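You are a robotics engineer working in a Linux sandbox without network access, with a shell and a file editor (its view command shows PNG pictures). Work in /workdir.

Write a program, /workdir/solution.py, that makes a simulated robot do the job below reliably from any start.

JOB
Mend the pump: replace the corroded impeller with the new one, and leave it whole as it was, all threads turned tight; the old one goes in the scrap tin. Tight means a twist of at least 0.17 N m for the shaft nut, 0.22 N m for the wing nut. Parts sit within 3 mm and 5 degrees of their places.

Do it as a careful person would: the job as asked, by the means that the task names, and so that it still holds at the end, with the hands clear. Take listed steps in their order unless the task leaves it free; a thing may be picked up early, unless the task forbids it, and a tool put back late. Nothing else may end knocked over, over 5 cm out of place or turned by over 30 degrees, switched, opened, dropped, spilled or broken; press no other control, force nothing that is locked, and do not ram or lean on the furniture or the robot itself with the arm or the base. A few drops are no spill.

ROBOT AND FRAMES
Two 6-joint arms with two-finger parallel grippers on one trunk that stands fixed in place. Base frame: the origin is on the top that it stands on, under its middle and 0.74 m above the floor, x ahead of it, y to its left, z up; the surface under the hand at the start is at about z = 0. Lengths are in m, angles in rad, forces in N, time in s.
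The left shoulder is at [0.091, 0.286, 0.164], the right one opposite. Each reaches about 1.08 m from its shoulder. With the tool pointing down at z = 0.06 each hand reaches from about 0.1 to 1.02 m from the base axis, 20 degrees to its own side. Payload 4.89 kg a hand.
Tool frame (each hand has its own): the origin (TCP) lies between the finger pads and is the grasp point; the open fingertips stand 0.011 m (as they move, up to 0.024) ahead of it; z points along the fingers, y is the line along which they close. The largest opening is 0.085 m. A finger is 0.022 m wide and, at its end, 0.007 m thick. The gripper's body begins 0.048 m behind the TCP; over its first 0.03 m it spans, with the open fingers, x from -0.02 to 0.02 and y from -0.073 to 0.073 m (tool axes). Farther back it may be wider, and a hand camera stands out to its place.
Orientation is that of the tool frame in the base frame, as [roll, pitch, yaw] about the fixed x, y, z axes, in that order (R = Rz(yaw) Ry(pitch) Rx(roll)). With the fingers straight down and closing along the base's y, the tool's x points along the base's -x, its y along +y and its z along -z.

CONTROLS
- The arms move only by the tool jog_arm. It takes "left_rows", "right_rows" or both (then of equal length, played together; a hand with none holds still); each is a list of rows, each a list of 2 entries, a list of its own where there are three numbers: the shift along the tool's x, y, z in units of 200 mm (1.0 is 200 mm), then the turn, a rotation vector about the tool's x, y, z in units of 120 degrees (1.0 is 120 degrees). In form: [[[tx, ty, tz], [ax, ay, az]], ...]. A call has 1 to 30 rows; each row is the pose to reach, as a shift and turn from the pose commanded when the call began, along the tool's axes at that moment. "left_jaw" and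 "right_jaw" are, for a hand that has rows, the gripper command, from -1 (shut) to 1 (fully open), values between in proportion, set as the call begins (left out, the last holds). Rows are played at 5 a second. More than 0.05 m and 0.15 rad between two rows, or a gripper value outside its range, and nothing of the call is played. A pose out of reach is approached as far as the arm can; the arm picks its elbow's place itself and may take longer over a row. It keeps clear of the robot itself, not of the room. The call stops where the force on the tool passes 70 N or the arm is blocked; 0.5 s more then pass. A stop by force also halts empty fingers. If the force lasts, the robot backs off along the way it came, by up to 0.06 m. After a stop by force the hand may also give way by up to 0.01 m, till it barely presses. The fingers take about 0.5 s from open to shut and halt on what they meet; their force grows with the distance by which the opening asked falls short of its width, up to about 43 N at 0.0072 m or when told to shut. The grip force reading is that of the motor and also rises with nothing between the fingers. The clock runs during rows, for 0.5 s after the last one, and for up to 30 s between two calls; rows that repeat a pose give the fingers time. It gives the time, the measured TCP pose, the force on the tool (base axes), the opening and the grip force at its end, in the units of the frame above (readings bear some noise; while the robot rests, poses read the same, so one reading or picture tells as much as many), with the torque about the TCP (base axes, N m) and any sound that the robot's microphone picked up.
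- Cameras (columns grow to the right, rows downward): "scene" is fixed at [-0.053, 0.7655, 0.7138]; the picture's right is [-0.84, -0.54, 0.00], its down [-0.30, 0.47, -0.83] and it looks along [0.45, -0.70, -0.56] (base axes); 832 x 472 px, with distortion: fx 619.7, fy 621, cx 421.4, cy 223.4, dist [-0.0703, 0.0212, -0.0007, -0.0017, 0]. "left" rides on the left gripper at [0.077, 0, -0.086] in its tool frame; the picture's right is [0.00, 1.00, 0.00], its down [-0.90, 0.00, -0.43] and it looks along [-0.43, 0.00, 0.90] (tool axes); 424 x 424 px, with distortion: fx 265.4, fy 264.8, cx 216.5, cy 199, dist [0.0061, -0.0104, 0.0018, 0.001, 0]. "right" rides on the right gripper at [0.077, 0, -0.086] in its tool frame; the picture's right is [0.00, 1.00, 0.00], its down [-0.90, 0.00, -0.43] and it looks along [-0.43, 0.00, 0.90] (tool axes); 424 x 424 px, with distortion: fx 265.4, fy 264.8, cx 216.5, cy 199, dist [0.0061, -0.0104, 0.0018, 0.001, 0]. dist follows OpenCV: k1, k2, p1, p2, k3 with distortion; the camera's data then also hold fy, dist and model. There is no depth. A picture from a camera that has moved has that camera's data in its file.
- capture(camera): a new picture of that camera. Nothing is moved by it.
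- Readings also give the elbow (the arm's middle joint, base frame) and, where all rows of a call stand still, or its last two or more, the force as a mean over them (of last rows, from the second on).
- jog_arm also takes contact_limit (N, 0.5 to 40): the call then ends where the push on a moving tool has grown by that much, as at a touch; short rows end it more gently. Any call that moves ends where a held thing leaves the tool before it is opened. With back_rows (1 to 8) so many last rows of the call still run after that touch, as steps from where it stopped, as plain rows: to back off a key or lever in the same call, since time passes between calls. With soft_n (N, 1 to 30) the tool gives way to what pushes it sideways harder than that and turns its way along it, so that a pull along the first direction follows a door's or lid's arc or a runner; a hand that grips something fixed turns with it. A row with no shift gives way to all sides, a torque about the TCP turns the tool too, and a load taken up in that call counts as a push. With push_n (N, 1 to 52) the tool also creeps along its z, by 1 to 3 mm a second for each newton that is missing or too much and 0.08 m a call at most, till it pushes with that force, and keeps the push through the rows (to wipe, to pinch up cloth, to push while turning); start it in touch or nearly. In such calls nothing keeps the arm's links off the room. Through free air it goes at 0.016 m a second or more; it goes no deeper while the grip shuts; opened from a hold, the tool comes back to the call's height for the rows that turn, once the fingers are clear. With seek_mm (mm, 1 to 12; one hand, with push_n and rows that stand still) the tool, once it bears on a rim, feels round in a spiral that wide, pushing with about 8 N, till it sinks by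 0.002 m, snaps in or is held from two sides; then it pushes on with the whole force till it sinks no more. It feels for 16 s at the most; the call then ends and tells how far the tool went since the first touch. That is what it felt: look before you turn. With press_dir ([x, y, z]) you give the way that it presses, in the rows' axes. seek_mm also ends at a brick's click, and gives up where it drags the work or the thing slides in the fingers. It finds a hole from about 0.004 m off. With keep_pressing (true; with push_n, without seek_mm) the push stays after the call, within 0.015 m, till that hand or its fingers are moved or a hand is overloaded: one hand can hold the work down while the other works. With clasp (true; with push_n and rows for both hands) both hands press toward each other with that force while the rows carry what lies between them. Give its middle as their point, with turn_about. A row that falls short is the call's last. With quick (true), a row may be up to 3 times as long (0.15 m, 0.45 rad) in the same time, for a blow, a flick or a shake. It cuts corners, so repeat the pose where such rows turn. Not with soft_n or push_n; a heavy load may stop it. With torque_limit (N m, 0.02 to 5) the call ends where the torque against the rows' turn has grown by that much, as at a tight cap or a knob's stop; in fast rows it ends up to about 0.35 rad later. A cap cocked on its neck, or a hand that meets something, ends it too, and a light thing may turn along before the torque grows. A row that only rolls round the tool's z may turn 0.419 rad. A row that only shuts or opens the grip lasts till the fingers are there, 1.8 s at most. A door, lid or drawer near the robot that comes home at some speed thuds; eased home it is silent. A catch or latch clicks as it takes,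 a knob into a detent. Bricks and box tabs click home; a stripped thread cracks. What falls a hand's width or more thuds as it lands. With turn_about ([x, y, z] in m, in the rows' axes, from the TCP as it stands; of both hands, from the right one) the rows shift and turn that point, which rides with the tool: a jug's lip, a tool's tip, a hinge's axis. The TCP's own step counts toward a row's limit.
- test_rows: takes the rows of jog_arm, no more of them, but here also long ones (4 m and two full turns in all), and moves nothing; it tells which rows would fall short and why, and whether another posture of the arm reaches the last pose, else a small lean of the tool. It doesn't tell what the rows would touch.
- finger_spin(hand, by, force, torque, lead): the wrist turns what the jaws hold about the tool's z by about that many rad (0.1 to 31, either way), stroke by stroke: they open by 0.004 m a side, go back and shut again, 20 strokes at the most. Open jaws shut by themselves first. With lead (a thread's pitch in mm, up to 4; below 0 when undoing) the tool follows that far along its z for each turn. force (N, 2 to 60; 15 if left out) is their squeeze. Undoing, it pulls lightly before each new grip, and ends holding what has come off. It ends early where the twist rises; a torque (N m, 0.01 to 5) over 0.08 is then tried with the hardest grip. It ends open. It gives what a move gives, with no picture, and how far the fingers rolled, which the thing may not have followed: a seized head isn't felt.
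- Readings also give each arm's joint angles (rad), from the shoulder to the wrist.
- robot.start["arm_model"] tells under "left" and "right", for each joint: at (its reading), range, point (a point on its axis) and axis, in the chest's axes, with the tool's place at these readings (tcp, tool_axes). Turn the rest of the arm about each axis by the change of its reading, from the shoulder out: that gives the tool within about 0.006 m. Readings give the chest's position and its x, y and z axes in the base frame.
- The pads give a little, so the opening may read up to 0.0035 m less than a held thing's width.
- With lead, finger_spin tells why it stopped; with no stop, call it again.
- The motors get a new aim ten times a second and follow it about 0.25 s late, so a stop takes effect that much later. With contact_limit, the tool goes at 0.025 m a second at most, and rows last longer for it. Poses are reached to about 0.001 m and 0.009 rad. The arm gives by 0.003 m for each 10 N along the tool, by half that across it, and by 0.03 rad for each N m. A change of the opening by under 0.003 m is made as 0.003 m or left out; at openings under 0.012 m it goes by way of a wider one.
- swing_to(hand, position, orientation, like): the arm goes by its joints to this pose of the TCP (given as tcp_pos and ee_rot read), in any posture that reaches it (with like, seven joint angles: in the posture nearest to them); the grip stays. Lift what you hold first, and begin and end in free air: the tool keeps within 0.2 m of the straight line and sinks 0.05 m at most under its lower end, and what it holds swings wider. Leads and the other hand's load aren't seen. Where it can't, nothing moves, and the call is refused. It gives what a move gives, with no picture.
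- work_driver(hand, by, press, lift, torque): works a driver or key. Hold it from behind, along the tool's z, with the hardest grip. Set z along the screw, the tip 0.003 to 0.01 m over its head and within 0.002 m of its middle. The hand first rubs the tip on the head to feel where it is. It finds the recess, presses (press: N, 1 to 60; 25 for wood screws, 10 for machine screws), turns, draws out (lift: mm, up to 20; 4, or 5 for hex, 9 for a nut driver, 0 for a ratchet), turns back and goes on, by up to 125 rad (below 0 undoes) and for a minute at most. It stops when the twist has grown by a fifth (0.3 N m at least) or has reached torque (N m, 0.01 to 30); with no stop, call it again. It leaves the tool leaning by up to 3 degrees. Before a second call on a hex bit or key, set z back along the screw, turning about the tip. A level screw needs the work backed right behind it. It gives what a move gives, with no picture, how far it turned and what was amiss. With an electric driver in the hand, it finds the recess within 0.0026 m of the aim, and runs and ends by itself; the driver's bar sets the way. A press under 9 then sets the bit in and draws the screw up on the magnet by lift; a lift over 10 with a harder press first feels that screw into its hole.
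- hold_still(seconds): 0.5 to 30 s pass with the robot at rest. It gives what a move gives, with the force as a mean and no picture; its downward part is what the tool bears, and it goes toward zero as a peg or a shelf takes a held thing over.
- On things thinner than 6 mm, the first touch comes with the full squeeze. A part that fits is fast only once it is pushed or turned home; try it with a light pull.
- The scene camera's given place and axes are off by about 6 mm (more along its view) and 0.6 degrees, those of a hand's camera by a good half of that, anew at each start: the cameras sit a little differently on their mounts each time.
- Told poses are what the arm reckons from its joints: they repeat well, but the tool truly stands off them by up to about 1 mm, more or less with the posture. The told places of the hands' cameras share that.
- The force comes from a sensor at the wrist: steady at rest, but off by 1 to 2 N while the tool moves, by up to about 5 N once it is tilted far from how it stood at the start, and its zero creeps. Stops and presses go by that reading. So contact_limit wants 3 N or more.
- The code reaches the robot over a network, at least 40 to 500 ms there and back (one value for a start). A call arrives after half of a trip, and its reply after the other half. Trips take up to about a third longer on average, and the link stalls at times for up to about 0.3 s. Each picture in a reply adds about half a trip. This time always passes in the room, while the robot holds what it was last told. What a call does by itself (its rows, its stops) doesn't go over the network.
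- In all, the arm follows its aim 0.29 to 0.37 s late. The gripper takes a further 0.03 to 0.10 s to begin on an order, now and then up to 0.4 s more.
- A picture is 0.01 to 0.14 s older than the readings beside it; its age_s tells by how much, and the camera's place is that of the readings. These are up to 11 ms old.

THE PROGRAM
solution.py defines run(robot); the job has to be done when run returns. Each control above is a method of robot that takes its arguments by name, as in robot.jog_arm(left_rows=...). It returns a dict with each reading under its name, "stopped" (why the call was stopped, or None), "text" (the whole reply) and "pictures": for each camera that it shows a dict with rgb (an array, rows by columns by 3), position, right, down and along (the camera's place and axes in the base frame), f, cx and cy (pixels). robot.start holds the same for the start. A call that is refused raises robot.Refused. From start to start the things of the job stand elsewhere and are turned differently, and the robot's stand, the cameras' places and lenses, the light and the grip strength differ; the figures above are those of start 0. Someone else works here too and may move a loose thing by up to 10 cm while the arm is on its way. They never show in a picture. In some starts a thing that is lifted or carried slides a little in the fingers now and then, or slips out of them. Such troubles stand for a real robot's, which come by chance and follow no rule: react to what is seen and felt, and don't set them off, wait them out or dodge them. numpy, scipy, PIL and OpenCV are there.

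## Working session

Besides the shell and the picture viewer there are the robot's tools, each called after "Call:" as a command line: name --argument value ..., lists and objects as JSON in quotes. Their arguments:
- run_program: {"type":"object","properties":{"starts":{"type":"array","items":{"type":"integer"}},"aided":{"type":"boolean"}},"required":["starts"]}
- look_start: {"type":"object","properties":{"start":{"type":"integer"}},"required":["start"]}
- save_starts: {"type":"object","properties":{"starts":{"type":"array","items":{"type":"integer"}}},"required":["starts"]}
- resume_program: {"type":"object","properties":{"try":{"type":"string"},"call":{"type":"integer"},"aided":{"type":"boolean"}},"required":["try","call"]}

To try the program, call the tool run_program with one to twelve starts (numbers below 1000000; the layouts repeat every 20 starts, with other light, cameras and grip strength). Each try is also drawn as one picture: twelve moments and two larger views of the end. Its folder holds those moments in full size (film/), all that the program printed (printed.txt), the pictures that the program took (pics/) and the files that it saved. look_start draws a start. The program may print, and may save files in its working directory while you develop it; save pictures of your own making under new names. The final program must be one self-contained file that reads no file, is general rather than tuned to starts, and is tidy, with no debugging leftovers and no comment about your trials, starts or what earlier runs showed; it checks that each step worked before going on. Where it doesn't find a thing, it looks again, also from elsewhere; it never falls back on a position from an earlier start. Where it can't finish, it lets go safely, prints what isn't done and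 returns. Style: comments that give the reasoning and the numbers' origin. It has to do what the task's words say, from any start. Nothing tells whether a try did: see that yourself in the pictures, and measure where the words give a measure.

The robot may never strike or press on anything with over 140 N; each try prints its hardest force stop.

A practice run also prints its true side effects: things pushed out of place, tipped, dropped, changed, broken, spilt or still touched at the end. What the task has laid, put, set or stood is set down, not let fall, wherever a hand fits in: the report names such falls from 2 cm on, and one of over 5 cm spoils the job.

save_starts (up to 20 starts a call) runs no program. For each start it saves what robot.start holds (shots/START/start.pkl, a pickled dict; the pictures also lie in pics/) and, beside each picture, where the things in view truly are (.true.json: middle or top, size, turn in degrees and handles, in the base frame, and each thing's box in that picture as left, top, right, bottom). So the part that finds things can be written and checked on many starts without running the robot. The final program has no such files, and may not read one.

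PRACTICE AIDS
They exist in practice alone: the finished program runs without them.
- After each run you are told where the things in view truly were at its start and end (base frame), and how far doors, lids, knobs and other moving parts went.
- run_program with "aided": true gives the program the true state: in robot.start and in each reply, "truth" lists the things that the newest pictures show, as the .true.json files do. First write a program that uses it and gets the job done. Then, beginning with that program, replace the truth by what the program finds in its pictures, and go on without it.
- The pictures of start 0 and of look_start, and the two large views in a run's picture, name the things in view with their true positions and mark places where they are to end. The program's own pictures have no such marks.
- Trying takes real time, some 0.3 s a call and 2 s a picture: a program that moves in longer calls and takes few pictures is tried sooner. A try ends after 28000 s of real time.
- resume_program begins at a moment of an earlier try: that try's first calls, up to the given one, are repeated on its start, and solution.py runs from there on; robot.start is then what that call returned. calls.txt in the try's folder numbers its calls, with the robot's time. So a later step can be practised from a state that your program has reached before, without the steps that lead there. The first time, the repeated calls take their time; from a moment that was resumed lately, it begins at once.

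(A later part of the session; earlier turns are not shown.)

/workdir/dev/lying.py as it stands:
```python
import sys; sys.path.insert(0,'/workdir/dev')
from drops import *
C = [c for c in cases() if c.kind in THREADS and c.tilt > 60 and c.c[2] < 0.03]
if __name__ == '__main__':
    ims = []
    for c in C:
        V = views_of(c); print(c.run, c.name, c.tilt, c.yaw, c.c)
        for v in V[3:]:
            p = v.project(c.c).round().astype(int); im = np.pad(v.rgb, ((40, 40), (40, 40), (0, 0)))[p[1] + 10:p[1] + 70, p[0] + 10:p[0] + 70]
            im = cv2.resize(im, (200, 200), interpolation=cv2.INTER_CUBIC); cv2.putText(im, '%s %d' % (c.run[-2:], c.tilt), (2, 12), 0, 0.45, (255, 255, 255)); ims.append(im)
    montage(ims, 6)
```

```bash
cd /workdir; head -c 29000 src/f_job.py
```

```text
# --------------------------------------------------------------------------------------- job

# Camera stations (x, y, yaw) that show the bench in reach from several sides, high over it all.
SURVEY = [(0.38, 0.12, 0.0), (0.38, 0.12, PI / 2), (0.36, -0.2, PI / 2), (0.36, -0.2, 0.0),
          (0.38, 0.0, -PI / 2), (0.36, -0.15, -PI), (0.22, 0.08, -PI), (0.22, 0.08, -PI / 2),
          (0.22, 0.08, PI / 2)]
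SURVEY_HEIGHT = 0.46
SURVEY_MIDDLE, SURVEY_HALF = np.array([0.3, 0.1, 0.0]), 0.5

# The hand as upright cylinders (x, y, z of the foot in the tool frame, radius): linkage, knuckles,
# body and camera.
HAND = [(0, 0.04, -0.02, 0.022), (0, -0.04, -0.02, 0.022), (0, 0.05, -0.048, 0.025),
        (0, -0.05, -0.048, 0.025), (0, 0, -0.048, 0.042), (0.077, 0, -0.06, 0.035)]
# The wrist's distance from the arm's base. Any nearer, the arm can't fold down to the bench.
REACH = (0.26, 0.82)
EASY_REACH = (0.29, 0.72)  # leaves some to spare, and lets the hand rise to the survey's height
ROLL = 2.95        # the wrist rolls 3.05 either way
LEANS = (0.0, 0.2, -0.2, 0.4, -0.4, 0.6, -0.6)  # any further, and the camera meets the bench
HOVER = 0.05       # over the grip: the part shows between the fingers, which clear all parts
SEEN = 0.35        # the agreement from which a thing counts as seen,
STILL_THERE = 0.2  # and that which will do just where it is expected
PULL = 0.003       # aiming this much too high pulls on a nut with up to 10 N
TRIES = 8

# Tries to get a part over its studs or shaft, which leave it about 1 mm of play:
# (mm along the tool's x, mm along its y, turns in units of the part's own play).
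NUDGES = [(0, 0, 0), (0.9, 0, 0), (-0.9, 0, 0), (0, 0, 1), (0, 0, -1), (0, 0.8, 0), (0, -0.8, 0),
          (0, 0, 2), (0, 0, -2), (1.2, 1, 0), (-1.2, -1, 0), (1.2, -1, 0), (-1.2, 1, 0),
          (2, 0, 0), (-2, 0, 0), (0, 0, 3), (0, 0, -3)]


class Job:
    def __init__(self, robot):
        self.robot, self.arm = robot, Arm(robot, "left")
        self.mount = np.zeros(7)
        self.pump = self.pump_yaw = self.tin = self.bench = self.swing = None
        self.things = []
        self.fixtures = []  # posts (x, y, top, radius) that the map of the bench lacks
        self.blocked = []   # poses in which the hand failed to take a thing
        self.held = self.hold = None  # the thing in the fingers, and its pose in the tool frame
        self.to_do = ["finding the things"]

    # ---- looking

    def look(self):
        return View(self.robot.capture(camera="left")["pictures"]["left"], self.arm, self.mount)

    def look_from(self, place, yaw):
        self.arm.glide(place, yaw, 0.0, step=0.07, turn=0.3, quick=True,
                       opening=None if self.held else FULLY_OPEN)
        return self.look()

    def survey(self, turn=0.0):
        self.arm.glide(at_height(self.arm.aim, SURVEY_HEIGHT))
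        return [self.look_from(np.array([x, y, SURVEY_HEIGHT]), yaw + turn) for x, y, yaw in SURVEY]

    def measure_pump(self, survey):
        """Finds the pump, and learns from it how the camera sits on the hand: an error of the
        mount shifts the pump to opposite sides in pictures from opposite yaws."""
        rough, _ = search(survey, COVER.outline, SURVEY_MIDDLE + COVER.seat * UP, SURVEY_HALF,
                          coarse=2.5)
        if agreement(survey, COVER.outline, np.eye(3), rough) < 0.05:
            raise Setback("the pump is nowhere to be seen")
        self.arm.glide(at_height(rough, SURVEY_HEIGHT), step=0.07, quick=True)
        close = [self.look_from(at_height(rough, 0.25), self.arm.plane(rough) + turn)
                 for turn in (2.35, 0.8, -0.8, -2.35)]
        apparent = [search([view], COVER.outline, rough, 0.02)[0][:2] for view in close]
        system = np.vstack([np.c_[np.eye(2), -view.tool[:2, :2]] for view in close])
        start = np.linalg.lstsq(system, np.concatenate(apparent), rcond=None)[0]
        shift = close[0].told_axes.T @ close[0].tool[:, :2] @ start[2:]

        def pose(x, view):
            view.correct(x[3:])
            return rot_z(x[2]), at_height(x, COVER.seat)

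        views = survey + close
        spread = [0.002, 0.002, 0.05] + [0.003] * 3 + [0.006] * 3 + [0.004]
        x = fit(views, COVER.outline, pose, [*start[:2], 0, *shift, 0, 0, 0, 0], spread,
                (5, 4, 3, 2))
        for view in views:
            pose(x, view)
        x[2] = max(np.arange(-PI / 3, PI / 3, 0.015),
                   key=lambda yaw: agreement(close, STUDS, rot_z(yaw), at_height(x, COVER.seat)))
        edges = np.vstack([COVER.outline, STUDS])
        x = fit(views, edges, pose, x, spread)
        for view in views:
            axes, place = pose(x, view)
        if agreement(close, edges, axes, place) < SEEN:
            raise Setback("the pump is not where it seemed to be")
        self.pump, self.pump_yaw, self.mount = at_height(place, 0.0), x[2], x[3:]
        return close

    def look_round(self, place):
        """Pictures of a place from three sides, taken from the nearest spot in reach where the
        hand is clear of the wall and of all else that is tall."""
        spots = self.bench.spots
        spots = spots[self.in_reach(spots) & (self.bench.clearance(0.3, self.fixtures) > 0.11)]
        over = spots[apart(spots, place).argmin()]
        yaws = self.arm.plane(over) + np.linspace(1.6, -1.6, 17)
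        z = self.clear_height([(over, yaw, 0.0) for yaw in yaws], FULLY_OPEN,
                              0.3 if apart(place, self.pump) < 0.12 else 0.2)
        self.travel(at_height(over, z), yaws[0])
        return [self.look_from(at_height(over, z), yaw) for yaw in yaws[::8]]

    def others(self, thing):
        """The posts of the other parts, whose hubs and rims can look just like this thing's."""
        return [post for other in self.things if other not in (thing, self.held, self.tin)
                for post in other.posts]

    def guess(self, thing, views, centre, half):
        """Where within half of centre the thing's outline shows best."""
        yaws = np.arange(0, TIN.period, 0.06) if thing.kind is TIN else (thing.yaw,)
        return search(views, thing.kind.outline, centre, half, yaws,
                      taken=self.others(thing) if half > 0.02 else ())

    def see(self, thing, views, half=0.012):
        """Looks for the thing at its height, within half of where it was, and notes where it is.
        That place is tried too, since the outline alone may take a foot's rim for a top's."""
        guesses = (self.guess(thing, views, thing.place, half), (thing.place, thing.yaw))
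        found = best(match(views, thing.kind, *guess, thing.tilt) for guess in guesses)
        moved = apart(found.place, thing.place) > 0.004
        if found.score < (min(SEEN, thing.kind.telling) if moved else STILL_THERE):
            return False
        thing.place, thing.yaw = at_height(found.place, thing.place[2]), found.yaw
        return True

    def locate(self, thing, views, centre, half):
        """The best match for a thing that may have come to rest on the bench, on another thing, on
        the pump or back on its seat. The levels tried are as far apart as a match can bridge."""
        kind = thing.kind
        guesses = [self.guess(thing, views, at_height(centre, z), half)
                   for z in np.arange(0.0, 0.001 if kind is TIN else 0.035, 0.008)]
        if kind is not TIN and apart(centre, self.pump) < half + 0.09:
            guesses += [self.guess(thing, views, at_height(self.pump, z), 0.09)
                        for z in np.arange(IMPELLER.seat, 0.2, 0.007)]
            guesses += [self.guess(thing, views, thing.seat + lift * UP, 0.004)
                        for lift in np.arange(0.0, kind.entry, 0.005)]
        slants = (0.0,) if kind in (TIN, *THREADS) else (0.0, 0.2)  # a nut is too small to tell
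        matches = [match(views, kind, *guess, rise=0.004, slant=slant)
                   for guess in guesses for slant in slants]
        # A match may creep onto another part. Only on its own seat does a part enclose others.
        return best(found if thing.over_seat(found.place)
                    or not inside(found.place, self.others(thing)) else found._replace(score=0.0)
                    for found in matches)

    def find(self, thing):
        """Looks for a thing that is not where it was: round that place, then all over. A doubtful
        match is followed up from near by."""
        telling, thing.place = thing.kind.telling, at_height(thing.place, 0.0)
        found = self.locate(thing, self.look_round(thing.place), thing.place, 0.16)
        if found.score < telling:
            found = self.locate(thing, self.look_round(found.place), found.place, 0.04)
        if found.score < telling:
            far = self.locate(thing, self.survey(), SURVEY_MIDDLE, SURVEY_HALF)
            found = best([found, self.locate(thing, self.look_round(far.place), far.place, 0.04)])
        if found.score < 0.75 * telling:
            raise GiveUp(f"the {thing.name} is nowhere to be seen standing")
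        _, thing.place, thing.yaw, thing.tilt = found
        floor = thing.kind.seat if thing.fitted else 0.0
        if thing.place[2] < floor + 0.002:  # heights are seen to about a millimetre
            thing.place = at_height(thing.place, floor)

    def take_stock(self):
        """Finds the pump, the tin and the new impeller, and maps the bench."""
        survey, trouble = [], None
        for turn in (0.0, 0.3, 0.6):
            survey += self.survey(turn)
            self.things = []
            try:
                close = self.measure_pump(survey)
                for name, kind in (("scrap tin", TIN), ("new impeller", IMPELLER)):
                    thing = Thing(name, kind, SURVEY_MIDDLE)
                    if not self.see(thing, survey, SURVEY_HALF):
                        raise Setback(f"the {name} is nowhere to be seen")
                    self.things.append(thing)
                self.bench = Bench(survey + close, self.pump, self.things)
                return self.things
            except Setback as setback:
                trouble = setback
        raise GiveUp(trouble)

    # ---- keeping clear

    def posts(self, spare=None):
        """The fixtures, the things and the places kept for them, as (x, y, top, radius)."""
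        things = [thing for thing in self.things if thing not in (spare, self.held)]
        return (self.fixtures + [post for thing in things for post in thing.posts]
                + [(*thing.berth[:2], thing.kind.height, thing.kind.radius)
                   for thing in things if thing.berth is not None])

    def in_reach(self, wrists, limits=EASY_REACH):
        """Whether the arm can hold its wrist over these places."""
        reach = apart(wrists, self.arm.base)
        return (reach > limits[0]) & (reach < limits[1]) & (self.arm.plane(wrists) < self.swing)

    def room(self, poses, spare=None):
        """The gap round the hand, its load and the wrist at each (place, yaw, lean, opening)."""
        load = [(*self.hold[1], self.held.kind.radius)] if self.held else []
        bodies = []
        for place, yaw, lean, opening in poses:
            fingers = [(x, side * (opening / 2 + 0.005), fingertip(opening), 0.008)
                       for x in (0.005, -0.005) for side in (1, -1)]
            shape, wrist = np.array(HAND + fingers + load), wrist_of(place, yaw, lean)
            # The wrist's other joints lie 0.1 m back along the arm and 0.13 m to its left.
            joints = np.array([[0, 0, -0.06], [-0.1, 0, -0.06], [-0.1, 0.13, -0.06]])
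            joints = wrist + joints @ rot_z(self.arm.plane(wrist)).T
            bodies.append(np.r_[np.c_[place + shape[:, :3] @ hand_axes(yaw, lean).T, shape[:, 3]],
                                np.c_[joints, [0.05, 0.055, 0.06]]])
        return self.bench.gap(np.array(bodies), self.posts(spare))

    def clear_height(self, poses, opening, z):
        """The least height from z up at which all the poses have room."""
        while z < 0.39 and self.room([(at_height(place, z), yaw, lean, opening)
                                      for place, yaw, lean in poses]).min() < 0.01:
            z += 0.02
        return z

    def travel(self, place, yaw, lean=0.0, opening=None):
        """Up, across at the lowest height that has room all the way, and down; by feel where the
        room is not sure."""
        arm, widest = self.arm, max(opening or 0, self.arm.opening)
        low = self.clear_height([(place, yaw, lean)], widest, place[2])
        z = self.clear_height(arm.path(place, yaw, lean, step=0.015), widest, max(arm.aim[2], low))
        pace = {} if self.held else {"turn": 0.3, "quick": True}
        if z > arm.aim[2] + 0.001:
            arm.glide(at_height(arm.aim, z))
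        arm.glide(at_height(place, z), yaw, lean, opening=opening, **pace)
        if z > low + 0.001:
            arm.glide(at_height(place, low))
        if low > place[2] + 0.001:
            arm.glide(place, step=0.005, contact_limit=8)

    def was_blocked(self, place, yaw, lean):
        return any(apart(place, other) < 0.008 and abs(wrap(yaw - other_yaw, PI)) < 0.4
                   and apart(lean * heading(yaw), other_lean * heading(other_yaw)) < 0.15
                   for other, other_yaw, other_lean in self.blocked)

    def roomiest(self, poses, spare=None):
        """Of the poses in reach, the one with the most room; where several have room for sure,
        one that leans, opens and turns little. Returns the pose and its room."""
        arm, reachable = self.arm, []
        for pose in poses:
            wrist = wrist_of(*pose[:3])
            if (self.in_reach(wrist, REACH) and abs(pose[1] - arm.plane(wrist)) < ROLL
                    and not self.was_blocked(*pose[:3])):
                reachable.append(pose)
        if not reachable:
            return None, -np.inf
        room = self.room(reachable, spare)
        yaws, leans, openings = np.transpose([pose[1:] for pose in reachable])
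        bother = 0.3 * np.abs(leans) + 4 * openings + 0.002 * np.abs(yaws - arm.yaw)
        score = np.where(room > 0, 1 + np.minimum(room, 0.04) - bother, room - bother / 20)
        return reachable[score.argmax()], room[score.argmax()]

    def pose_to_leave(self, place, spare=None):
        """The hand's best place, yaw and lean for standing the held thing upright at this place."""
        axes, offset = self.hold
        lean, opening = -np.arcsin(axes[0, 2]), self.arm.opening + SLACK
        pose, _ = self.roomiest([(place - hand_axes(yaw, lean) @ offset, yaw, lean, opening)
                                 for yaw in self.arm.yaw + np.arange(-24, 25) * PI / 12], spare)
        if pose is None:
            raise Setback(f"the place for the {self.held.name} is out of reach")
        return pose[:3]

    def widest_swing(self, studs):
        """How far left the arm may turn before its shoulder, a cap of 0.065 m radius that stands
        0.15 m to the right of the arm's plane, comes within 0.015 m of the pump."""
        planes = np.arange(-1.0, 0.9, 0.01)
        caps = self.arm.base + 0.15 * np.array([heading(plane - PI / 2) for plane in planes])
        gaps = [apart(caps, stud) - WING_NUT.radius for stud in studs]
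        gap = np.min(gaps + [apart(caps, self.pump) - 0.062], 0) - 0.065
        return min(planes[gap < 0.015], default=planes[-1])

    def free_spot(self, thing):
        """A place for the thing on bare bench, near the pump but with room round it, where the
        upright hand can set it down and take it again. The map errs on the safe side, so on a
        crowded bench the barest margin will do."""
        arm, kind, spots = self.arm, thing.kind, self.bench.spots
        reach = apart(spots, arm.base)
        gap = self.bench.clearance(0.0, self.posts(thing)) - kind.radius
        usable = self.in_reach(spots) & (spots[:, 0] > 0)
        cramped = spots[:, 0] < arm.base[0] + 0.12  # between the arms' bases
        # Room to spare, also up to the limits of reach, lets it be taken even if someone moves it.
        # The nuts need it most: the larger parts keep the hand's room free by their own size.
        spare = np.min([gap, reach - REACH[0], (self.swing - arm.plane(spots)) * reach + 0.04], 0)
        wanted = 0.1 if kind in THREADS else 0.03
        cost = apart(spots, self.pump) - 8 * np.minimum(spare, wanted) + 0.3 * cramped
        for margin in (0.012, 0.006, 0.0):
            fitting = usable & (gap > margin + 0.003)
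            for spot in spots[fitting][np.argsort(cost[fitting])]:
                poses = [(spot + kind.grip * UP, yaw, 0.0, kind.opening)
                         for yaw in np.arange(-PI, PI, PI / 6)]
                if self.roomiest(poses, thing)[1] > margin:
                    return spot
        raise GiveUp(f"there is no room for the {thing.name}")

    # ---- taking and leaving

    @staticmethod
    def grip_place(thing, yaw=0.0, lean=0.0):
        """Where the TCP grips a thing. One corner of a slanting fingertip dips, so the thing is
        taken nearer to that corner, which is kept as high as a square fingertip would be."""
        tip, up, axes = fingertip(thing.kind.width), thing.axes[:, 2], hand_axes(yaw, lean)
        slant = -up @ axes[:, 0]
        aside = 0.01 * slant
        dip = (0.011 - abs(aside)) * abs(slant)
        return thing.place + (thing.kind.grip - tip + dip) * up - axes @ [aside, 0, tip]

    def grips(self, thing):
        """The poses in which the hand can take a loose thing. The fingers close square to its
        axis and follow most of its tilt, and the wrist has the range to turn it back as it sat."""
        up, step = thing.axes[:, 2], PI / 2 if thing.kind is WING_NUT else PI / 12
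        slant = max(0.62 - np.hypot(*thing.tilt), 0.2)
        return [(self.grip_place(thing, yaw, lean), yaw, lean, thing.width(yaw) + SLACK)
                for yaw in thing.yaw + step * np.arange(-3 * PI // step, 3 * PI // step)
                if abs(up @ heading(yaw + PI / 2)) < 0.1
                and abs(self.mating_turn(thing, yaw)) < ROLL - 0.3
                for lean in LEANS if -up @ hand_axes(yaw, lean)[:, 2] > np.cos(slant)]

    def grasp(self, thing, yaw, lean=0.0):
        """From over the thing, feels its way down, shuts the fingers and sees that they have it."""
        arm, place = self.arm, self.grip_place(thing, yaw, lean)
        arm.glide(at_height(place, arm.aim[2]), yaw, lean)
        arm.glide(place, step=0.005, contact_limit=6)
        arm.grip(0.0)
        if abs(arm.opening - thing.width(yaw)) > 0.004 or not self.see(thing, [self.look()], 0.005):
            raise Setback(f"the fingers did not close on the {thing.name}")

    def note_hold(self, thing):
        """The fingers centre what they hold along the line on which they close."""
        arm, self.held = self.arm, thing
        self.hold = arm.axes.T @ thing.axes, (thing.place - arm.tcp) @ arm.axes * [1, 0, 1]

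    def follow_hold(self):
        """Notes where the held thing is now; it is only ever looked at or left upright."""
        self.held.place = self.arm.tcp + self.arm.axes @ self.hold[1]
        self.held.yaw, self.held.tilt = yaw_of(self.arm.axes @ self.hold[0]), (0.0, 0.0)

    def still_held(self):
        return self.held and self.arm.opening > self.held.kind.width / 2

    def check_hold(self):
        """Measures how the thing sits in the fingers. One picture can't tell a slide along them
        from one across, so after more than a slight one the thing has to be taken anew."""
        thing, was = self.held, self.hold[1]
        self.follow_hold()
        seen = self.see(thing, [self.look()], 0.006)
        self.note_hold(thing)
        if not seen or np.linalg.norm(self.hold[1] - was) > 0.0015:
            raise Setback(f"the {thing.name} has slid in the fingers")

    def let_go(self):
        self.follow_hold()
        self.held = None
        self.arm.grip(self.arm.opening + SLACK)
        self.arm.rise(HOVER, step=0.015)

    def pick_up(self, thing):
        """Takes a loose thing. It is looked at last from just over it, since it may have been
        moved while the hand was on its way. A pose that fails is not tried again."""
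        for _ in range(TRIES):
            pose, _ = self.roomiest(self.grips(thing), thing)
            if pose is None:
                raise GiveUp(f"the {thing.name} is out of reach")
            place, yaw, lean, opening = pose
            was, was_yaw = thing.place, thing.yaw
            try:
                self.travel(place + HOVER * UP, yaw, lean, opening)
                if not self.see(thing, [self.look()]):
                    self.find(thing)
                elif apart(was, thing.place) < 0.004 and abs(thing.yaw - was_yaw) < 0.15:
                    self.grasp(thing, yaw + thing.yaw - was_yaw, lean)
                    self.note_hold(thing)
                    self.arm.rise(HOVER, step=0.015)
                    return
            except Setback:
                if not self.held:
                    self.blocked.append((place, yaw, lean))
                raise
        raise Setback(f"the {thing.name} does not stay in its place")

    def set_down(self, place, floor):
        """Lowers the held thing till it rests, and lets go. The last 12 mm are slow, since it may
        have slid that far down the fingers."""
        arm, thing = self.arm, self.held
        if not arm.move(place + 0.012 * UP, step=0.005, contact_limit=4):
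            arm.move(place - 0.008 * UP, step=0.0015, contact_limit=3)
        if not -0.006 < arm.tcp[2] - place[2] < 0.012:
            raise Setback(f"the {thing.name} found no level place to rest")
        self.let_go()
        thing.place = at_height(thing.place, floor)
        if not self.see(thing, [self.look()]):
            self.find(thing)

    def lay_down(self):
        """Sets the held thing down on the bench; a place where that fails is not tried again."""
        thing = self.held
        if thing.berth is None:
            thing.berth = self.free_spot(thing)
        try:
            place, yaw, lean = self.pose_to_leave(thing.berth)
            self.travel(place + HOVER * UP, yaw, lean)
            self.set_down(place, 0.0)
        except Setback:
            if self.still_held():
                self.fixtures.append((*thing.berth[:2], 0.0, thing.kind.radius))
                thing.berth = None
            raise
        thing.berth = None

    def scrap(self, thing):
        """Sets the held impeller down in the middle of the tin, wherever that is by now."""
        tin = self.tin
        for _ in range(TRIES):
            was = tin.place
            place, yaw, lean = self.pose_to_leave(was + TIN_FLOOR * UP, tin)
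            self.travel(place + 2 * HOVER * UP, yaw, lean)
            if not self.see(tin, [self.look()], 0.13):
                self.find(tin)
            elif apart(was, tin.place) < 0.01:
                place = place + tin.place - was
                self.arm.glide(place + HOVER * UP)
                self.set_down(place, TIN_FLOOR)
                self.arm.rise(HOVER)
                if self.see(tin, [self.look()]) and apart(thing.place, tin.place) < 0.025:
                    return
                break
        raise Setback(f"the {thing.name} does not lie in the tin")

    # ---- at the pump

    def hover_at_pump(self, thing, yaw):
        """Goes over a part on the pump, and sees how it is turned."""
        self.travel(self.grip_place(thing) + HOVER * UP, yaw, opening=thing.kind.opening)
        if not self.see(thing, [self.look()], 0.005):
            raise Setback(f"the {thing.name} is not to be seen on the pump")

    def mating_turn(self, thing, yaw):
        """For a hand that has the thing at this yaw: how far from the middle of its range the
        wrist rolls to turn the thing as it sat."""
        turn = yaw + thing.seat_yaw - thing.yaw - self.arm.plane(thing.seat)
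        return wrap(turn, thing.kind.fits)

    def stroke_ends(self, nut):
        """The yaws between which a nut is turned, about the middle of the wrist's range."""
        plane, stroke = self.arm.plane(nut.seat), THREADS[nut.kind].stroke
        return plane - stroke / 2, plane + stroke / 2

    def pulled_free(self, height):
        """With the hand aiming PULL over this height: has the nut come along? Its thread, if it
        is on it, holds the hand back."""
        return self.arm.tcp[2] > height + 0.6 * PULL and self.arm.force[2] > -3

    def unscrew(self, nut):
        """Turns a nut off its thread, and ends holding it clear of it."""
        arm, kind, thread = self.arm, nut.kind, THREADS[nut.kind]
        low, high = self.stroke_ends(nut)
        self.hover_at_pump(nut, low)
        nut.place = at_height(nut.seat, nut.place[2])
        self.grasp(nut, low + wrap(nut.yaw - low, PI) if kind.period else low)
        if nut.place[2] > kind.seat + thread.start / 2:  # fallen back on, it may jam unless lifted
            arm.move(arm.aim + PULL * UP, step=0.001)
        for _ in range(round(2 * thread.start / thread.lead)):
            risen = nut.place[2] - kind.seat + thread.pitch * (high - arm.yaw) / (2 * PI)
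            nut.place, nut.yaw = nut.seat + min(risen, thread.start) * UP, high
            place, near_end = self.grip_place(nut), risen > thread.start / 2
            arm.stroke(place + near_end * PULL * UP, high, 0.0)
            if near_end and self.pulled_free(place[2]):
                self.held, self.hold = nut, (arm.axes.T @ rot_z(high), kind.grip * UP)
                if not arm.move(place + 0.012 * UP, step=0.002, contact_limit=5):
                    arm.glide(place + (HOVER - thread.start) * UP, step=0.01)
                    return
                self.held = None
            arm.stroke(place, low, thread.opening)
            arm.settle()
        raise Setback(f"the {nut.name} does not come off")

    def lift_out(self, thing):
        """Lifts a loose part straight out of the pump. A seated impeller's square bore shows how
        the shaft stands; the shaft's end hides some of it, so the median of three looks counts."""
        yaw, seated = self.arm.plane(thing.seat), thing.place[2] < thing.kind.seat + 0.002
        self.hover_at_pump(thing, yaw)
        readings = [thing.yaw]
        self.grasp(thing, yaw)
        readings.append(thing.yaw)
        self.note_hold(thing)
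        self.arm.rise(thing.kind.entry + 0.008, step=0.004, contact_limit=15)
        if thing.kind is IMPELLER and seated:
            self.follow_hold()
            self.see(thing, [self.look()], 0.005)
            thing.seat_yaw = np.median([*readings, thing.yaw])

    def insert(self, thing):
        """Lowers the held part over its studs or shaft, turned as it was, till it is on its seat;
        a nut, till it has taken its thread."""
        arm, kind, thread = self.arm, thing.kind, THREADS.get(thing.kind)
        rest = thread.start if thread else 0.0

        def pose(along, across, turns):
            self.follow_hold()
            mating = arm.plane(thing.seat) + self.mating_turn(thing, yaw_of(arm.axes))
            yaw = self.stroke_ends(thing)[1] if thread else mating + turns * kind.play
            offset = np.array([along, across, 0]) / 1000 - self.hold[1]
            return thing.seat + hand_axes(yaw) @ offset, yaw

        place, yaw = pose(0, 0, 0)
        self.travel(place + (kind.entry + 0.025) * UP, yaw)
        self.check_hold()
        for nudge in NUDGES:
            if nudge[2] and not kind.play:
                continue
            place, yaw = pose(*nudge)
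            over = place + (kind.entry + 0.004) * UP
            arm.glide(over, yaw, step=0.01)
            arm.move(place + (rest - 0.005) * UP, step=0.0015, contact_limit=4)
            if arm.tcp[2] < place[2] + rest + 0.002 and (not thread or self.takes_thread(thing)):
                return
            arm.glide(over, step=0.005)
        raise Setback(f"the {thing.name} does not go in")

    def takes_thread(self, nut):
        """Turns a nut that rests on its thread by one stroke under a light push. If a pull shows
        that the thread has taken it, lets go."""
        arm, thread = self.arm, THREADS[nut.kind]
        low, _ = self.stroke_ends(nut)
        rest = arm.tcp
        arm.move(rest - (thread.lead + 0.0012) * UP, low, turn=0.2, quick=True)
        height = arm.tcp[2]
        arm.move(at_height(rest, height + PULL + 0.001), step=0.001)
        if self.pulled_free(height + 0.001):
            return False
        nut.place, nut.yaw, self.held = nut.seat + (thread.start - thread.lead) * UP, low, None
        arm.move(at_height(rest, height), wait=1, opening=thread.opening)
        return True

    def run_down(self, nut):
        """Turns a started nut till it meets its seat. A fast stroke would stop too late there."""
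        arm, kind, thread = self.arm, nut.kind, THREADS[nut.kind]
        low, high = self.stroke_ends(nut)
        for _ in range(round(1.5 * thr
```

```bash
cd /workdir; tail -c +28900 src/f_job.py; cat src/z_debug.py; cat build.sh; cat dev/x_drop.py
```

```text
d, THREADS[nut.kind]
        low, high = self.stroke_ends(nut)
        for _ in range(round(1.5 * thread.start / thread.lead)):
            arm.stroke(nut.place + thread.grip * UP, high, thread.opening)
            arm.settle()
            nut.place = nut.seat + max(nut.place[2] - kind.seat - thread.lead, 0.0) * UP
            near_seat = nut.place[2] - kind.seat < 0.0006
            met = arm.stroke(nut.place + thread.grip * UP, low, 0.0, 0.14 if near_seat else 0.43,
                             torque_limit=0.15 if near_seat else 0.25)
            nut.yaw = arm.yaw
            if near_seat and (met or arm.twist > 0.15):
                nut.place = nut.seat
                arm.grip(thread.opening)
                arm.glide(self.grip_place(nut) + HOVER * UP, step=0.015)
                return
        raise Setback(f"the {nut.name} does not reach its seat")

    def tighten(self, nut):
        """Turns a seated nut on in small steps, feeling the twist at rest. Fingers that slip round
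        a wing nut's hub come up against its wings; the round shaft nut slips for good, and then
        has all that the grip can give."""
        arm, kind, thread = self.arm, nut.kind, THREADS[nut.kind]
        first = arm.plane(nut.seat) + ROLL - 0.2
        self.hover_at_pump(nut, first - (first - nut.yaw) % PI)
        nut.place = nut.seat
        self.grasp(nut, first - (first - nut.yaw) % PI if kind.period else arm.yaw)
        twists = [0.0, 0.0]
        while arm.yaw > first - 2 * ROLL + 0.3 and np.mean(twists[-2:]) < thread.aim:
            if not kind.period and max(twists[:-14] + [0.0]) > thread.tight:
                break  # a further radian would have brought the twist to its aim
            arm.move(yaw=arm.yaw - 0.07)
            twists.append(arm.twist)
        nut.yaw = arm.yaw
        arm.grip(thread.opening)
        arm.glide(nut.seat + (kind.grip + HOVER) * UP, step=0.015)
        if np.mean(sorted(twists)[-2:]) < thread.enough:
            raise Setback(f"the {nut.name} does not get tight")
        self.confirm(nut)

    def confirm(self, thing):
        """Checks that a part that was let go sits where it belongs, within the job's 3 mm."""
        thing.place = thing.seat
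        if not self.see(thing, [self.look()], 0.005) or apart(thing.place, thing.seat) > 0.003:
            raise Setback(f"the {thing.name} does not sit right")

    # ---- the steps; each can begin from wherever a setback has left its thing

    def take(self, thing):
        if not thing.fitted:
            self.pick_up(thing)
        elif thing.kind in THREADS:
            self.unscrew(thing)
        else:
            self.lift_out(thing)

    def take_off(self, thing):
        if thing.berth is not None or thing.fitted:
            self.take(thing)
            self.lay_down()

    def throw_out(self, thing):
        self.take(thing)
        self.scrap(thing)

    def put_on(self, thing):
        self.take(thing)
        if abs(self.hold[0][0, 2]) > 0.03 or self.arm.opening > thing.kind.width + 0.004:
            raise Setback(f"the {thing.name} is not held square")  # so it is stood in the open
        self.insert(thing)
        if thing.kind in THREADS:
            self.run_down(thing)
        else:
            self.let_go()
        self.confirm(thing)

    def recover(self, thing):
        """Gets the hand empty and clear after a setback, and sees where the thing is. One that
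        can't be lifted is caught on the pump, which holds it when the fingers open."""
        arm = self.arm
        if self.still_held() and not arm.move(arm.aim + HOVER * UP, step=0.005, contact_limit=15):
            self.lay_down()
            return
        if self.held:
            self.follow_hold()
            self.held = None
        arm.grip(max(arm.opening, thing.kind.width) + SLACK)
        if arm.aim[2] < 0.3:
            arm.rise(HOVER, step=0.015)
        self.find(thing)

    def persist(self, step, thing):
        trouble = None
        for _ in range(TRIES):
            try:
                if trouble:
                    self.recover(thing)
                return step(thing)
            except Setback as setback:
                trouble = setback
        raise GiveUp(trouble)

    def prepare(self):
        """Moves the right arm out of the way, finds the things and keeps places on the bench for
        the parts, the largest first. Returns the parts in the order in which they come off, the
        corroded impeller and the new one."""
        other = Arm(self.robot, "right")
        other.glide(at_height(other.aim, 0.5))
        aside = other.base + 0.42 * heading(-2.18) + 0.5 * UP
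        other.glide(aside, other.plane(aside), step=0.09, turn=0.3, quick=True)
        self.tin, new = self.take_stock()

        def seated(name, kind, place):
            seat = at_height(place, kind.seat)
            return Thing(name, kind, seat, self.pump_yaw, seat, self.pump_yaw)

        studs = [self.pump + STUD_CIRCLE * heading(self.pump_yaw + third) for third in THIRDS]
        parts = [seated(f"wing nut {k + 1}", WING_NUT, stud) for k, stud in enumerate(studs)]
        parts += [seated(name, kind, self.pump) for name, kind in
                  (("cover", COVER), ("diffuser plate", DIFFUSER), ("shaft nut", SHAFT_NUT))]
        old = seated("corroded impeller", IMPELLER, self.pump)
        self.things = parts + [old, new, self.tin]
        # The studs, the shaft in its housing, and the right arm with the berth that it is given.
        self.fixtures = [(*stud[:2], 0.175, 0.012) for stud in studs]
        self.fixtures += [(*self.pump[:2], 0.175, 0.06), (*other.base[:2], 1.0, 0.15)]
        self.swing = self.widest_swing(studs)
        for part in sorted(parts, key=lambda part: -part.kind.radius):
            part.berth = self.free_spot(part)
        return parts, old, new

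    def mend(self):
        parts, old, new = self.prepare()
        *wing_nuts, cover, diffuser, shaft_nut = parts
        # All three wing nuts are run down before any is tightened, so that the cover stays level.
        steps = ([(self.take_off, part) for part in parts]
                 + [(self.throw_out, old), (self.put_on, new), (self.put_on, shaft_nut),
                    (self.tighten, shaft_nut), (self.put_on, diffuser), (self.put_on, cover)]
                 + [(step, nut) for step in (self.put_on, self.tighten) for nut in wing_nuts])
        self.to_do = [f"{step.__name__.replace('_', ' ')} the {part.name}" for step, part in steps]
        for step, thing in steps:
            new.seat, new.seat_yaw = old.seat, old.seat_yaw
            self.persist(step, thing)
            self.to_do.pop(0)

    def stand_back(self):
        """Leaves the hand empty and well over the pump. A thing for which no place is found is
        at last lowered onto whatever is under it."""
        arm = self.arm
        for tries in range(TRIES):
            try:
                if self.held and tries < TRIES / 2:
                    self.recover(self.held)
                elif self.held:
                    arm.move(at_height(arm.aim, 0.0), step=0.005, contact_limit=4)
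                    self.let_go()
                arm.grip(arm.opening + SLACK)
                arm.glide(at_height(arm.aim, max(arm.aim[2], 0.36)))
                return
            except (GiveUp, Setback, self.robot.Refused) as trouble:
                print("While standing back:", trouble)


def run(robot):
    job = Job(robot)
    try:
        job.mend()
        print("The pump is mended.")
    except (GiveUp, Setback, robot.Refused) as trouble:
        print(f"Stopped: {trouble}. Not done: {'; '.join(job.to_do)}.")
    job.stand_back()


# ======================================================================= development logging
import pickle, os, traceback, sys
_log = open('log.txt', 'w'); _S = {'n': 0, 'truth': {}, 'all': [], 'depth': 0, 't': 0, 'job': None, 'pic': None}
np.set_printoptions(precision=4, suppress=True, linewidth=250)
def _p(*a): print(' '.join(str(x) for x in a), file=_log, flush=True)
def _fmt(a):
    if isinstance(a, Thing): return '<%s %s %.3f>' % (a.name, np.round(a.place, 4), a.yaw)
    if isinstance(a, (float, np.floating)): return '%.4f' % a
    if isinstance(a, np.ndarray): return str(np.round(a, 4))
    if isinstance(a, (list, tuple)): return '[%d]' % len(a) if len(a) > 4 or (a and isinstance(a[0], View)) else '(' + ', '.join(map(_fmt, a)) + ')'
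    return str(a)[:60]
def _true(thing, near):
    names = {'cover': 'pump cover'}; nm = names.get(thing.name, 'wing nut' if thing.kind is WING_NUT else thing.name)
    out = []
    for t in _S['all']:
        if t['name'] != nm: continue
        c = np.array(t.get('centre', t.get('top')), float)
        if thing.kind is COVER: c = c - 0.014 * heading(np.radians(t['yaw'] + 90))
        c[2] = t['foot_top_z'][0] if 'foot_top_z' in t else 0
        out.append((np.linalg.norm(c - near), c, t))
    return min(out, key=lambda o: o[0])[1:] if out else (None, None)
_REPLAY = None
_tape = []; _rec = open('tape.pkl', 'wb')
def _read_tape(path):
    out = []
    with open(path, 'rb') as fh:
        while True:
            try: out.append(pickle.load(fh))
            except EOFError: return out
class _Robot:
    def __init__(s, r):
        s.r, s.start, s.Refused = r, r.start, r.Refused
        if _REPLAY:
            t = _read_tape('/workdir/runs/%s/tape.pkl' % _REPLAY[0]); s.start = t[0][1]; _tape.extend(t[1:_REPLAY[1] + 1])
        pickle.dump(('start', {**s.start, 'pictures': {c: {k: v for k, v in p.items() if k != 'rgb'} for c, p in s.start['pictures'].items()}}), _rec)
    def __getattr__(s, f):
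        def call(**kw):
            if _S['n'] < len(_tape):
                g, rep = _tape[_S['n']]; rep = dict(rep)
                assert g == f, ('replay differs', _S['n'], g, f)
                if f == 'capture': rep['pictures'] = {'left': {**rep['pictures']['left'], 'rgb': cv2.imdecode(rep['pictures']['left']['rgb'], 1)}}
            else: rep = getattr(s.r, f)(**kw)
            keep = dict(rep)
            if f == 'capture': keep['pictures'] = {'left': {**rep['pictures']['left'], 'rgb': cv2.imencode('.png', rep['pictures']['left']['rgb'])[1]}}
            pickle.dump((f, keep), _rec); _rec.flush()
            _S['n'] += 1; _S['t'] = rep.get('t', _S['t'])
            if rep.get('truth'): _S['all'] = rep['truth']
            side = 'right' if 'right_rows' in kw else 'left'
            if f == 'capture':
                job = _S['job']; pic = keep['pictures']['left']; _S['pic'] = _S['n']
                st = {k: getattr(job.arm, k) for k in ('tcp', 'axes', 'opening', 'eye', 'eye_axes')}
                pickle.dump({'pic': pic, 'truth': rep.get('truth'), 'arm': st, 'mount': job.mount, 'held': job.held and job.held.name, 'hold': job.hold, 'stack': [fr.name for fr in traceback.extract_stack()][-9:]}, open('%03d.pkl' % _S['n'], 'wb'))
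                _p('#%d t=%.1f capture' % (_S['n'], _S['t']), 'm-c', np.round((job.arm.tcp - job.arm.aim) * 1000, 1))
            elif f == 'jog_arm':
                ex = [l for l in rep['text'].split('\n') if not l.startswith(('t:', 'left_', 'right_', 'chest', 'right joints', 'left joints', 'stops so', 'stopped', 'head'))]
                job = _S['job']; tr = ''
                if job.held and side == 'left':
                    tcp = np.array(rep['left_tcp_pos']); R = Rotation.from_euler('xyz', rep['left_ee_rot']).as_matrix()
                    c, t = _true(job.held, tcp)
                    if c is not None: tr = 'TRUE-IN-HAND %s tilt %s yaw %.0f' % (np.round((c - tcp) @ R * 1000, 1), t.get('tilt'), wrap(t['yaw'] - np.degrees(yaw_of(R)), 360))
                elif _S.get('watch') and side == 'left':
                    c, t = _true(_S['watch'], _S['watch'].place)
                    if c is not None: tr = 'TRUE-NUT z %.3f yaw %.0f' % (c[2], t['yaw'])
                _p('#%d t=%.1f %s r%d' % (_S['n'], _S['t'], side[0], len(kw[side + '_rows'])), {k.replace(side + '_', ''): (round(v, 2) if isinstance(v, float) else v) for k, v in kw.items() if 'rows' not in k},
                   np.array(rep[side + '_tcp_pos']), 'y%.3f' % yaw_of(Rotation.from_euler('xyz', rep[side + '_ee_rot']).as_matrix()), 'F', np.array(rep[side + '_ft_force']), 'Tz', rep[side + '_wrist_torque'][2], 'w', rep[side + '_gripper_width'], 'g', rep[side + '_grip_force'],
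                   ('STOP ' + rep['stopped'][11:70]) if rep['stopped'] else '', ('TEXT %s' % ex) if ex else '', tr)
            else: _p('#%d %s' % (_S['n'], f), rep['text'][:200])
            return rep
        return call
_best = best
def best(m):
    r = _best(m); _S['agree'] = r.score; return r
_agree = agreement
def agreement(*a):
    r = _agree(*a)
    if sys._getframe(1).f_code.co_name == 'measure_pump': _S['agree'] = r
    return r
def _wrap(name):
    f = getattr(Job, name)
    def g(self, *a, **k):
        _S['job'] = self
        quiet = name in ('see', 'free_spot', 'pulled_free', 'travel', 'locate')
        if not quiet: _p('>', name, *map(_fmt, a))
        before = a[0].place.copy() if name == 'see' else None
        if name == 'see': _S['agree'] = 0
        _S['depth'] += 1
        if name in ('tighten', 'run_down', 'unscrew'): _S['watch'] = a[0]
        elif name in ('confirm', 'lay_down', 'pick_up'): _S['watch'] = None
        try: r = f(self, *a, **k)
        except Exception as e:
            if e is not _S.get('exc'): _p('!! %s: %s' % (type(e).__name__, e))
            _S['exc'] = e; raise
        finally: _S['depth'] -= 1
        if name == 'see':
            c, t = _true(a[0], a[0].place)
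            _p('SEE', a[0].name, r, 'pic', _S['pic'], 'agree %.2f' % _S['agree'], np.round(a[0].place, 4), '%.3f' % a[0].yaw, 'moved', np.round((a[0].place - before)[:2] * 1000, 1), '' if c is None else 'err %s dyaw %.1f tilt %s' % (np.round((a[0].place - c) * 1000, 1), wrap(np.degrees(a[0].yaw) - t['yaw'], 30 if a[0].kind is COVER else 90), t.get('tilt')))
        elif name == 'locate': _p('LOCATE %.2f' % r.score, np.round(r.place, 4), '%.2f' % r.yaw, np.round(r.tilt, 2))
        elif name == 'find':
            c, t = _true(a[0], a[0].place); _p('FOUND', _fmt(a[0]), np.round(a[0].tilt, 2), 'fitted', a[0].fitted, '' if c is None else 'err %s tilt %s' % (np.round((a[0].place - c) * 1000, 1), t.get('tilt')))
        elif name == 'measure_pump': _p('PUMP', self.pump, '%.4f' % self.pump_yaw, np.round(self.mount * 1000, 1), 'agree %.2f' % _S['agree'])
        elif name in ('free_spot', 'pulled_free'): _p('=', name, _fmt(r))
        return r
    g.__name__ = name; setattr(Job, name, g)
for _n in [n for n, v in vars(Job).items() if callable(v) and not isinstance(v, staticmethod) and n not in ('__init__', 'look', 'look_from', 'posts', 'room', 'roomiest', 'stroke_ends', 'note_hold', 'follow_hold', 'mating_turn', 'clear_height', 'pose_to_leave', 'widest_swing', 'take', 'others', 'guess', 'in_reach', 'was_blocked', 'grips', 'still_held')]: _wrap(_n)
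_run = run
def run(robot):
    try: _run(_Robot(robot))
    except Exception: _p(traceback.format_exc()); print(traceback.format_exc()[-600:])
    print('t', _S['t'], 'calls', _S['n'])
#!/bin/bash
cd /workdir/src; cat a_head.py c_parts.py b_vision.py d_bench.py e_arm.py f_job.py > ../solution.py
[ "$1" = final ] || cat z_debug.py >> ../solution.py
python -m py_compile ../solution.py && wc -l ../solution.py

# ---- experiment: let parts slip at random moments of their carries; the program has to recover by itself
_D = {'left': None, 'rng': None}
P_EARLY, P_MID = 0.55, 0.25
_play = Arm.play
def play(self, poses, opening=None, **options):
    job = _S['job']
    if _D['left'] is not None and job and job.held and self.side == 'left' and opening is None and poses[-1][0][2] > self.aim[2] - 0.001 and abs(poses[-1][1] - self.yaw) + np.linalg.norm(poses[-1][0] - self.aim) > 0.01 and sys._getframe(2).f_code.co_name != 'takes_thread':
        if _D['left'] < len(poses) - 1:
            k = _D['left']; _D['left'] = None
            if k: _play(self, poses[:k], **options)
            _p('DROP', job.held.name, 'from', np.round(self.tcp, 3), 'rel', np.round(self.tcp - job.pump, 3)[:2])
            _play(self, poses[k:k + 3], min(self.opening + 0.02, 0.085))
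            _play(self, [(self.aim + 0.03 * UP, self.yaw, self.lean)]); _play(self, [(self.aim, self.yaw, self.lean)] * 2, 0.0)
            self.take_measured_pose()
            return 'the held thing left the tool (staged)'
        _D['left'] -= len(poses) - 1
    return _play(self, poses, opening, **options)
Arm.play = play
_persist = Job.persist
def persist(job, step, thing):
    if _D['rng'] is None: _D['rng'] = np.random.default_rng(int(job.arm.eye[0] * 1e7) + int(job.pump[0] * 1e6))
    rng = _D['rng']; u = rng.random()
    _D['left'] = None if step.__name__ == 'tighten' else int(rng.integers(1, 5)) if u < P_EARLY else int(rng.integers(5, 26)) if u < P_EARLY + P_MID and thing.kind is not COVER else None
    _persist(job, step, thing); _D['left'] = None
Job.persist = persist
```

```bash
cd /workdir; cat dev/lying2.py; cat dev/h.py; ls runs | tail -30; ls dev
```

```text
import sys; sys.path.insert(0,'/workdir/dev')
from lying import *
WING_SIDE = np.vstack([ring(0.0088, 0.009, 24), ring(0.0088, 0.0, 24, (-90, 0)), ring(0.0036, 0.0, 14, (-90, 180)),
    spun(blade([(0.0067, 0.010), (0.0108, 0.022), (0.0153, 0.022), (0.018, 0.0183), (0.018, 0.0123), (0.0135, 0.005), (0.0088, 0.002)], 0.002), (PI / 2, -PI / 2))])
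SHAFT_SIDE = np.vstack([ring(0.01225, 0.0108, 36, (30, 0)), ring(0.01225, 0.0, 36, (-90, 0)), ring(0.0045, 0.0, 16, (-90, 180)),
    spun(line((0.01225, 0, 0.001), (0.01225, 0, 0.01), 4, ((1, 0.3, 0), (1, -0.3, 0))), np.arange(24) * PI / 12)])
def lying(nut, edges, tilt, pinch):
    edges = turned(shifted(edges, -pinch * UP), rot([0, -tilt, 0]))
    edges = shifted(edges, -edges[:, 2].min() * UP)
    return Kind(edges[edges[:, [8, 11]].max(1) > -0.3], NO_EDGES, 2 * PI, [(0, 0, 0.02, 0.018)])
L = {WING_NUT: [lying(WING_NUT, WING_SIDE, np.radians(t), 0.014) for t in (90, 118)], SHAFT_NUT: [lying(SHAFT_NUT, SHAFT_SIDE, np.radians(t), 0.006) for t in (90, 117)]}
def loc(kind, V, centre, half, taken=()):
    g = search(V, kind.outline, at_height(centre, 0), half, np.arange(0, 2 * PI, 0.2), taken=taken)
    return match(V, kind, *g)
if __name__ == '__main__':
    ims = []
    for c in C:
        V = views_of(c); R = []
        for k in L[c.kind]:
            t0 = time.time(); m = loc(k, V[3:], c.c, 0.04); f = loc(k, V[:3], c.at, 0.16); R.append((m.score, m, k))
            print(c.run, c.name, c.tilt, 'close %.2f' % m.score, np.round((m.place - c.c)[:2] * 1000), '%.0f' % wrap(np.degrees(m.yaw) - c.yaw, 360), 'far %.2f' % f.score, np.round((f.place - c.c)[:2] * 1000), '%.0fs' % (time.time() - t0))
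        _, m, k = max(R, key=lambda r: r[0])
        for v in V[3:]: ims.append(overlay(v, k.edges, rot_z(m.yaw), m.place, 260, 6))
    montage(ims, 6)
import pickle, glob, sys, time
exec(''.join(open('/workdir/src/' + f).read() for f in ['a_head.py', 'c_parts.py', 'b_vision.py', 'd_bench.py']))
np.set_printoptions(precision=4, suppress=True, linewidth=200)
from types import SimpleNamespace
def load(f, mount=None):
    d = pickle.load(open('/workdir/runs/' + f + '.pkl', 'rb')); pic = d['pic']
    if pic['rgb'].ndim < 3: pic['rgb'] = cv2.imdecode(pic['rgb'], 1)
    if mount is None: mount = d.get('mount', np.zeros(7))
    v = View(pic, arm_of(d), mount); v.truth = d.get('truth'); v.name = f; v.d = d
    return v
def arm_of(d):
    if 'arm' in d: return SimpleNamespace(**d['arm'])
    st, pic = d['state'], d['pic']; tcp = np.array(st['left_tcp_pos']); R = Rotation.from_euler('xyz', st['left_ee_rot']).as_matrix()
    return SimpleNamespace(tcp=tcp, axes=R, opening=st['left_gripper_width'], eye=(pic['position'] - tcp) @ R, eye_axes=R.T @ np.transpose([pic[k] for k in ('right', 'down', 'along')]))
def overlay(v, E, R, t, size=420, pad=12, text=''):
    i, uv, nrm = v.visible(E, R, t)
    if len(uv) == 0: uv = np.array([[0, 0], [423, 423.]])
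    lo = np.maximum(uv.min(0) - pad, 0).astype(int); hi = np.minimum(uv.max(0) + pad, 423).astype(int)
    scale = size / max(hi - lo)
    im = cv2.resize(v.rgb[lo[1]:hi[1], lo[0]:hi[0]], None, fx=scale, fy=scale, interpolation=cv2.INTER_CUBIC)
    for p in (uv - lo + 0.5) * scale - 0.5: cv2.circle(im, (int(p[0] * 16), int(p[1] * 16)), 20, (255, 0, 0), -1, cv2.LINE_AA, 4)
    cv2.putText(im, v.name[-30:] + ' ' + text, (2, 10), 0, 0.35, (255, 255, 0))
    return im
def montage(ims, cols, out='/workdir/tmp/m1.png'):
    w = max(i.shape[1] for i in ims); h = max(i.shape[0] for i in ims)
    W = np.zeros((h * ((len(ims) + cols - 1) // cols), w * cols, 3), np.uint8)
    for k, im in enumerate(ims): W[k // cols * h:k // cols * h + im.shape[0], k % cols * w:k % cols * w + im.shape[1]] = im
    cv2.imwrite(out, W[..., ::-1])
def truth_of(V, name):
    for v in V[::-1]:
        for t in v.truth or []:
            if t['name'] == name: return t
015_start46
015_start47
015_start49
015_start50
015_start53
015_start56
015_start57
016_start70
016_start72
017_start60
017_start61
017_start63
017_start65
017_start66
017_start68
017_start71
017_start74
017_start75
017_start77
017_start78
017_start79
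018_start80
018_start82
018_start84
018_start87
018_start89
018_start91
018_start92
018_start93
019_start91
cal12.pkl
crop.py
drops.py
e1.py
e10.py
e11.py
e2.py
e3.py
e4.py
e5.py
e6.py
e7.py
e8.py
e9.py
ed.py
events.py
h.py
lib0.py
lib1.py
loc.py
lying.py
lying2.py
maps.py
mock.py
mont.py
pack.py
prep.py
rec.py
replay.py
show.py
showreach.py
slides.py
stats.py
t1.py
t2.py
t20.py
t21.py
t22.py
t23.py
t24.py
t3.py
t30.py
t4.py
t5.py
t6.py
t7.py
t8.py
tape.py
tight.py
vis.py
x_drop.py
x_thread.py
```

```bash
cd /workdir; diff -r src tmp/v3 && echo same; ./build.sh
```

```text
diff -r src/b_vision.py tmp/v3/b_vision.py
103,105c103,105
<     fields, levels = {}, edges[:, 2] // 0.003
<     for level in set(levels):
<         z, total, count = edges[levels == level, 2].mean(), 0, 0
---
>     fields, heights = {}, edges[:, 2].round(4)
>     for z in set(heights):
>         total = count = 0
111c111
<         fields[level] = (total / np.maximum(count, min(len(views), 2))).astype(np.complex64)
---
>         fields[z] = (total / np.maximum(count, min(len(views), 2))).astype(np.complex64)
116c116
<         for edge, level in zip(spun(edges, [yaw]), levels):
---
>         for edge, z in zip(spun(edges, [yaw]), heights):
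118c118
<             patch = fields[level][row:row + size, col:col + size]
---
>             patch = fields[z][row:row + size, col:col + size]
diff -r src/c_parts.py tmp/v3/c_parts.py
23,26d22
< def turned(edges, axes):
<     return np.c_[(edges[:, :12].reshape(-1, 3) @ axes.T).reshape(-1, 12), edges[:, 12]]
< 
< 
29c25,26
<     return np.vstack([turned(edges, rot_z(angle)) for angle in angles])
---
>     return np.vstack([np.hstack([(edges[:, :12].reshape(-1, 3) @ rot_z(a).T).reshape(-1, 12),
>                                  edges[:, 12:]]) for a in angles])
1442 ../solution.py
```

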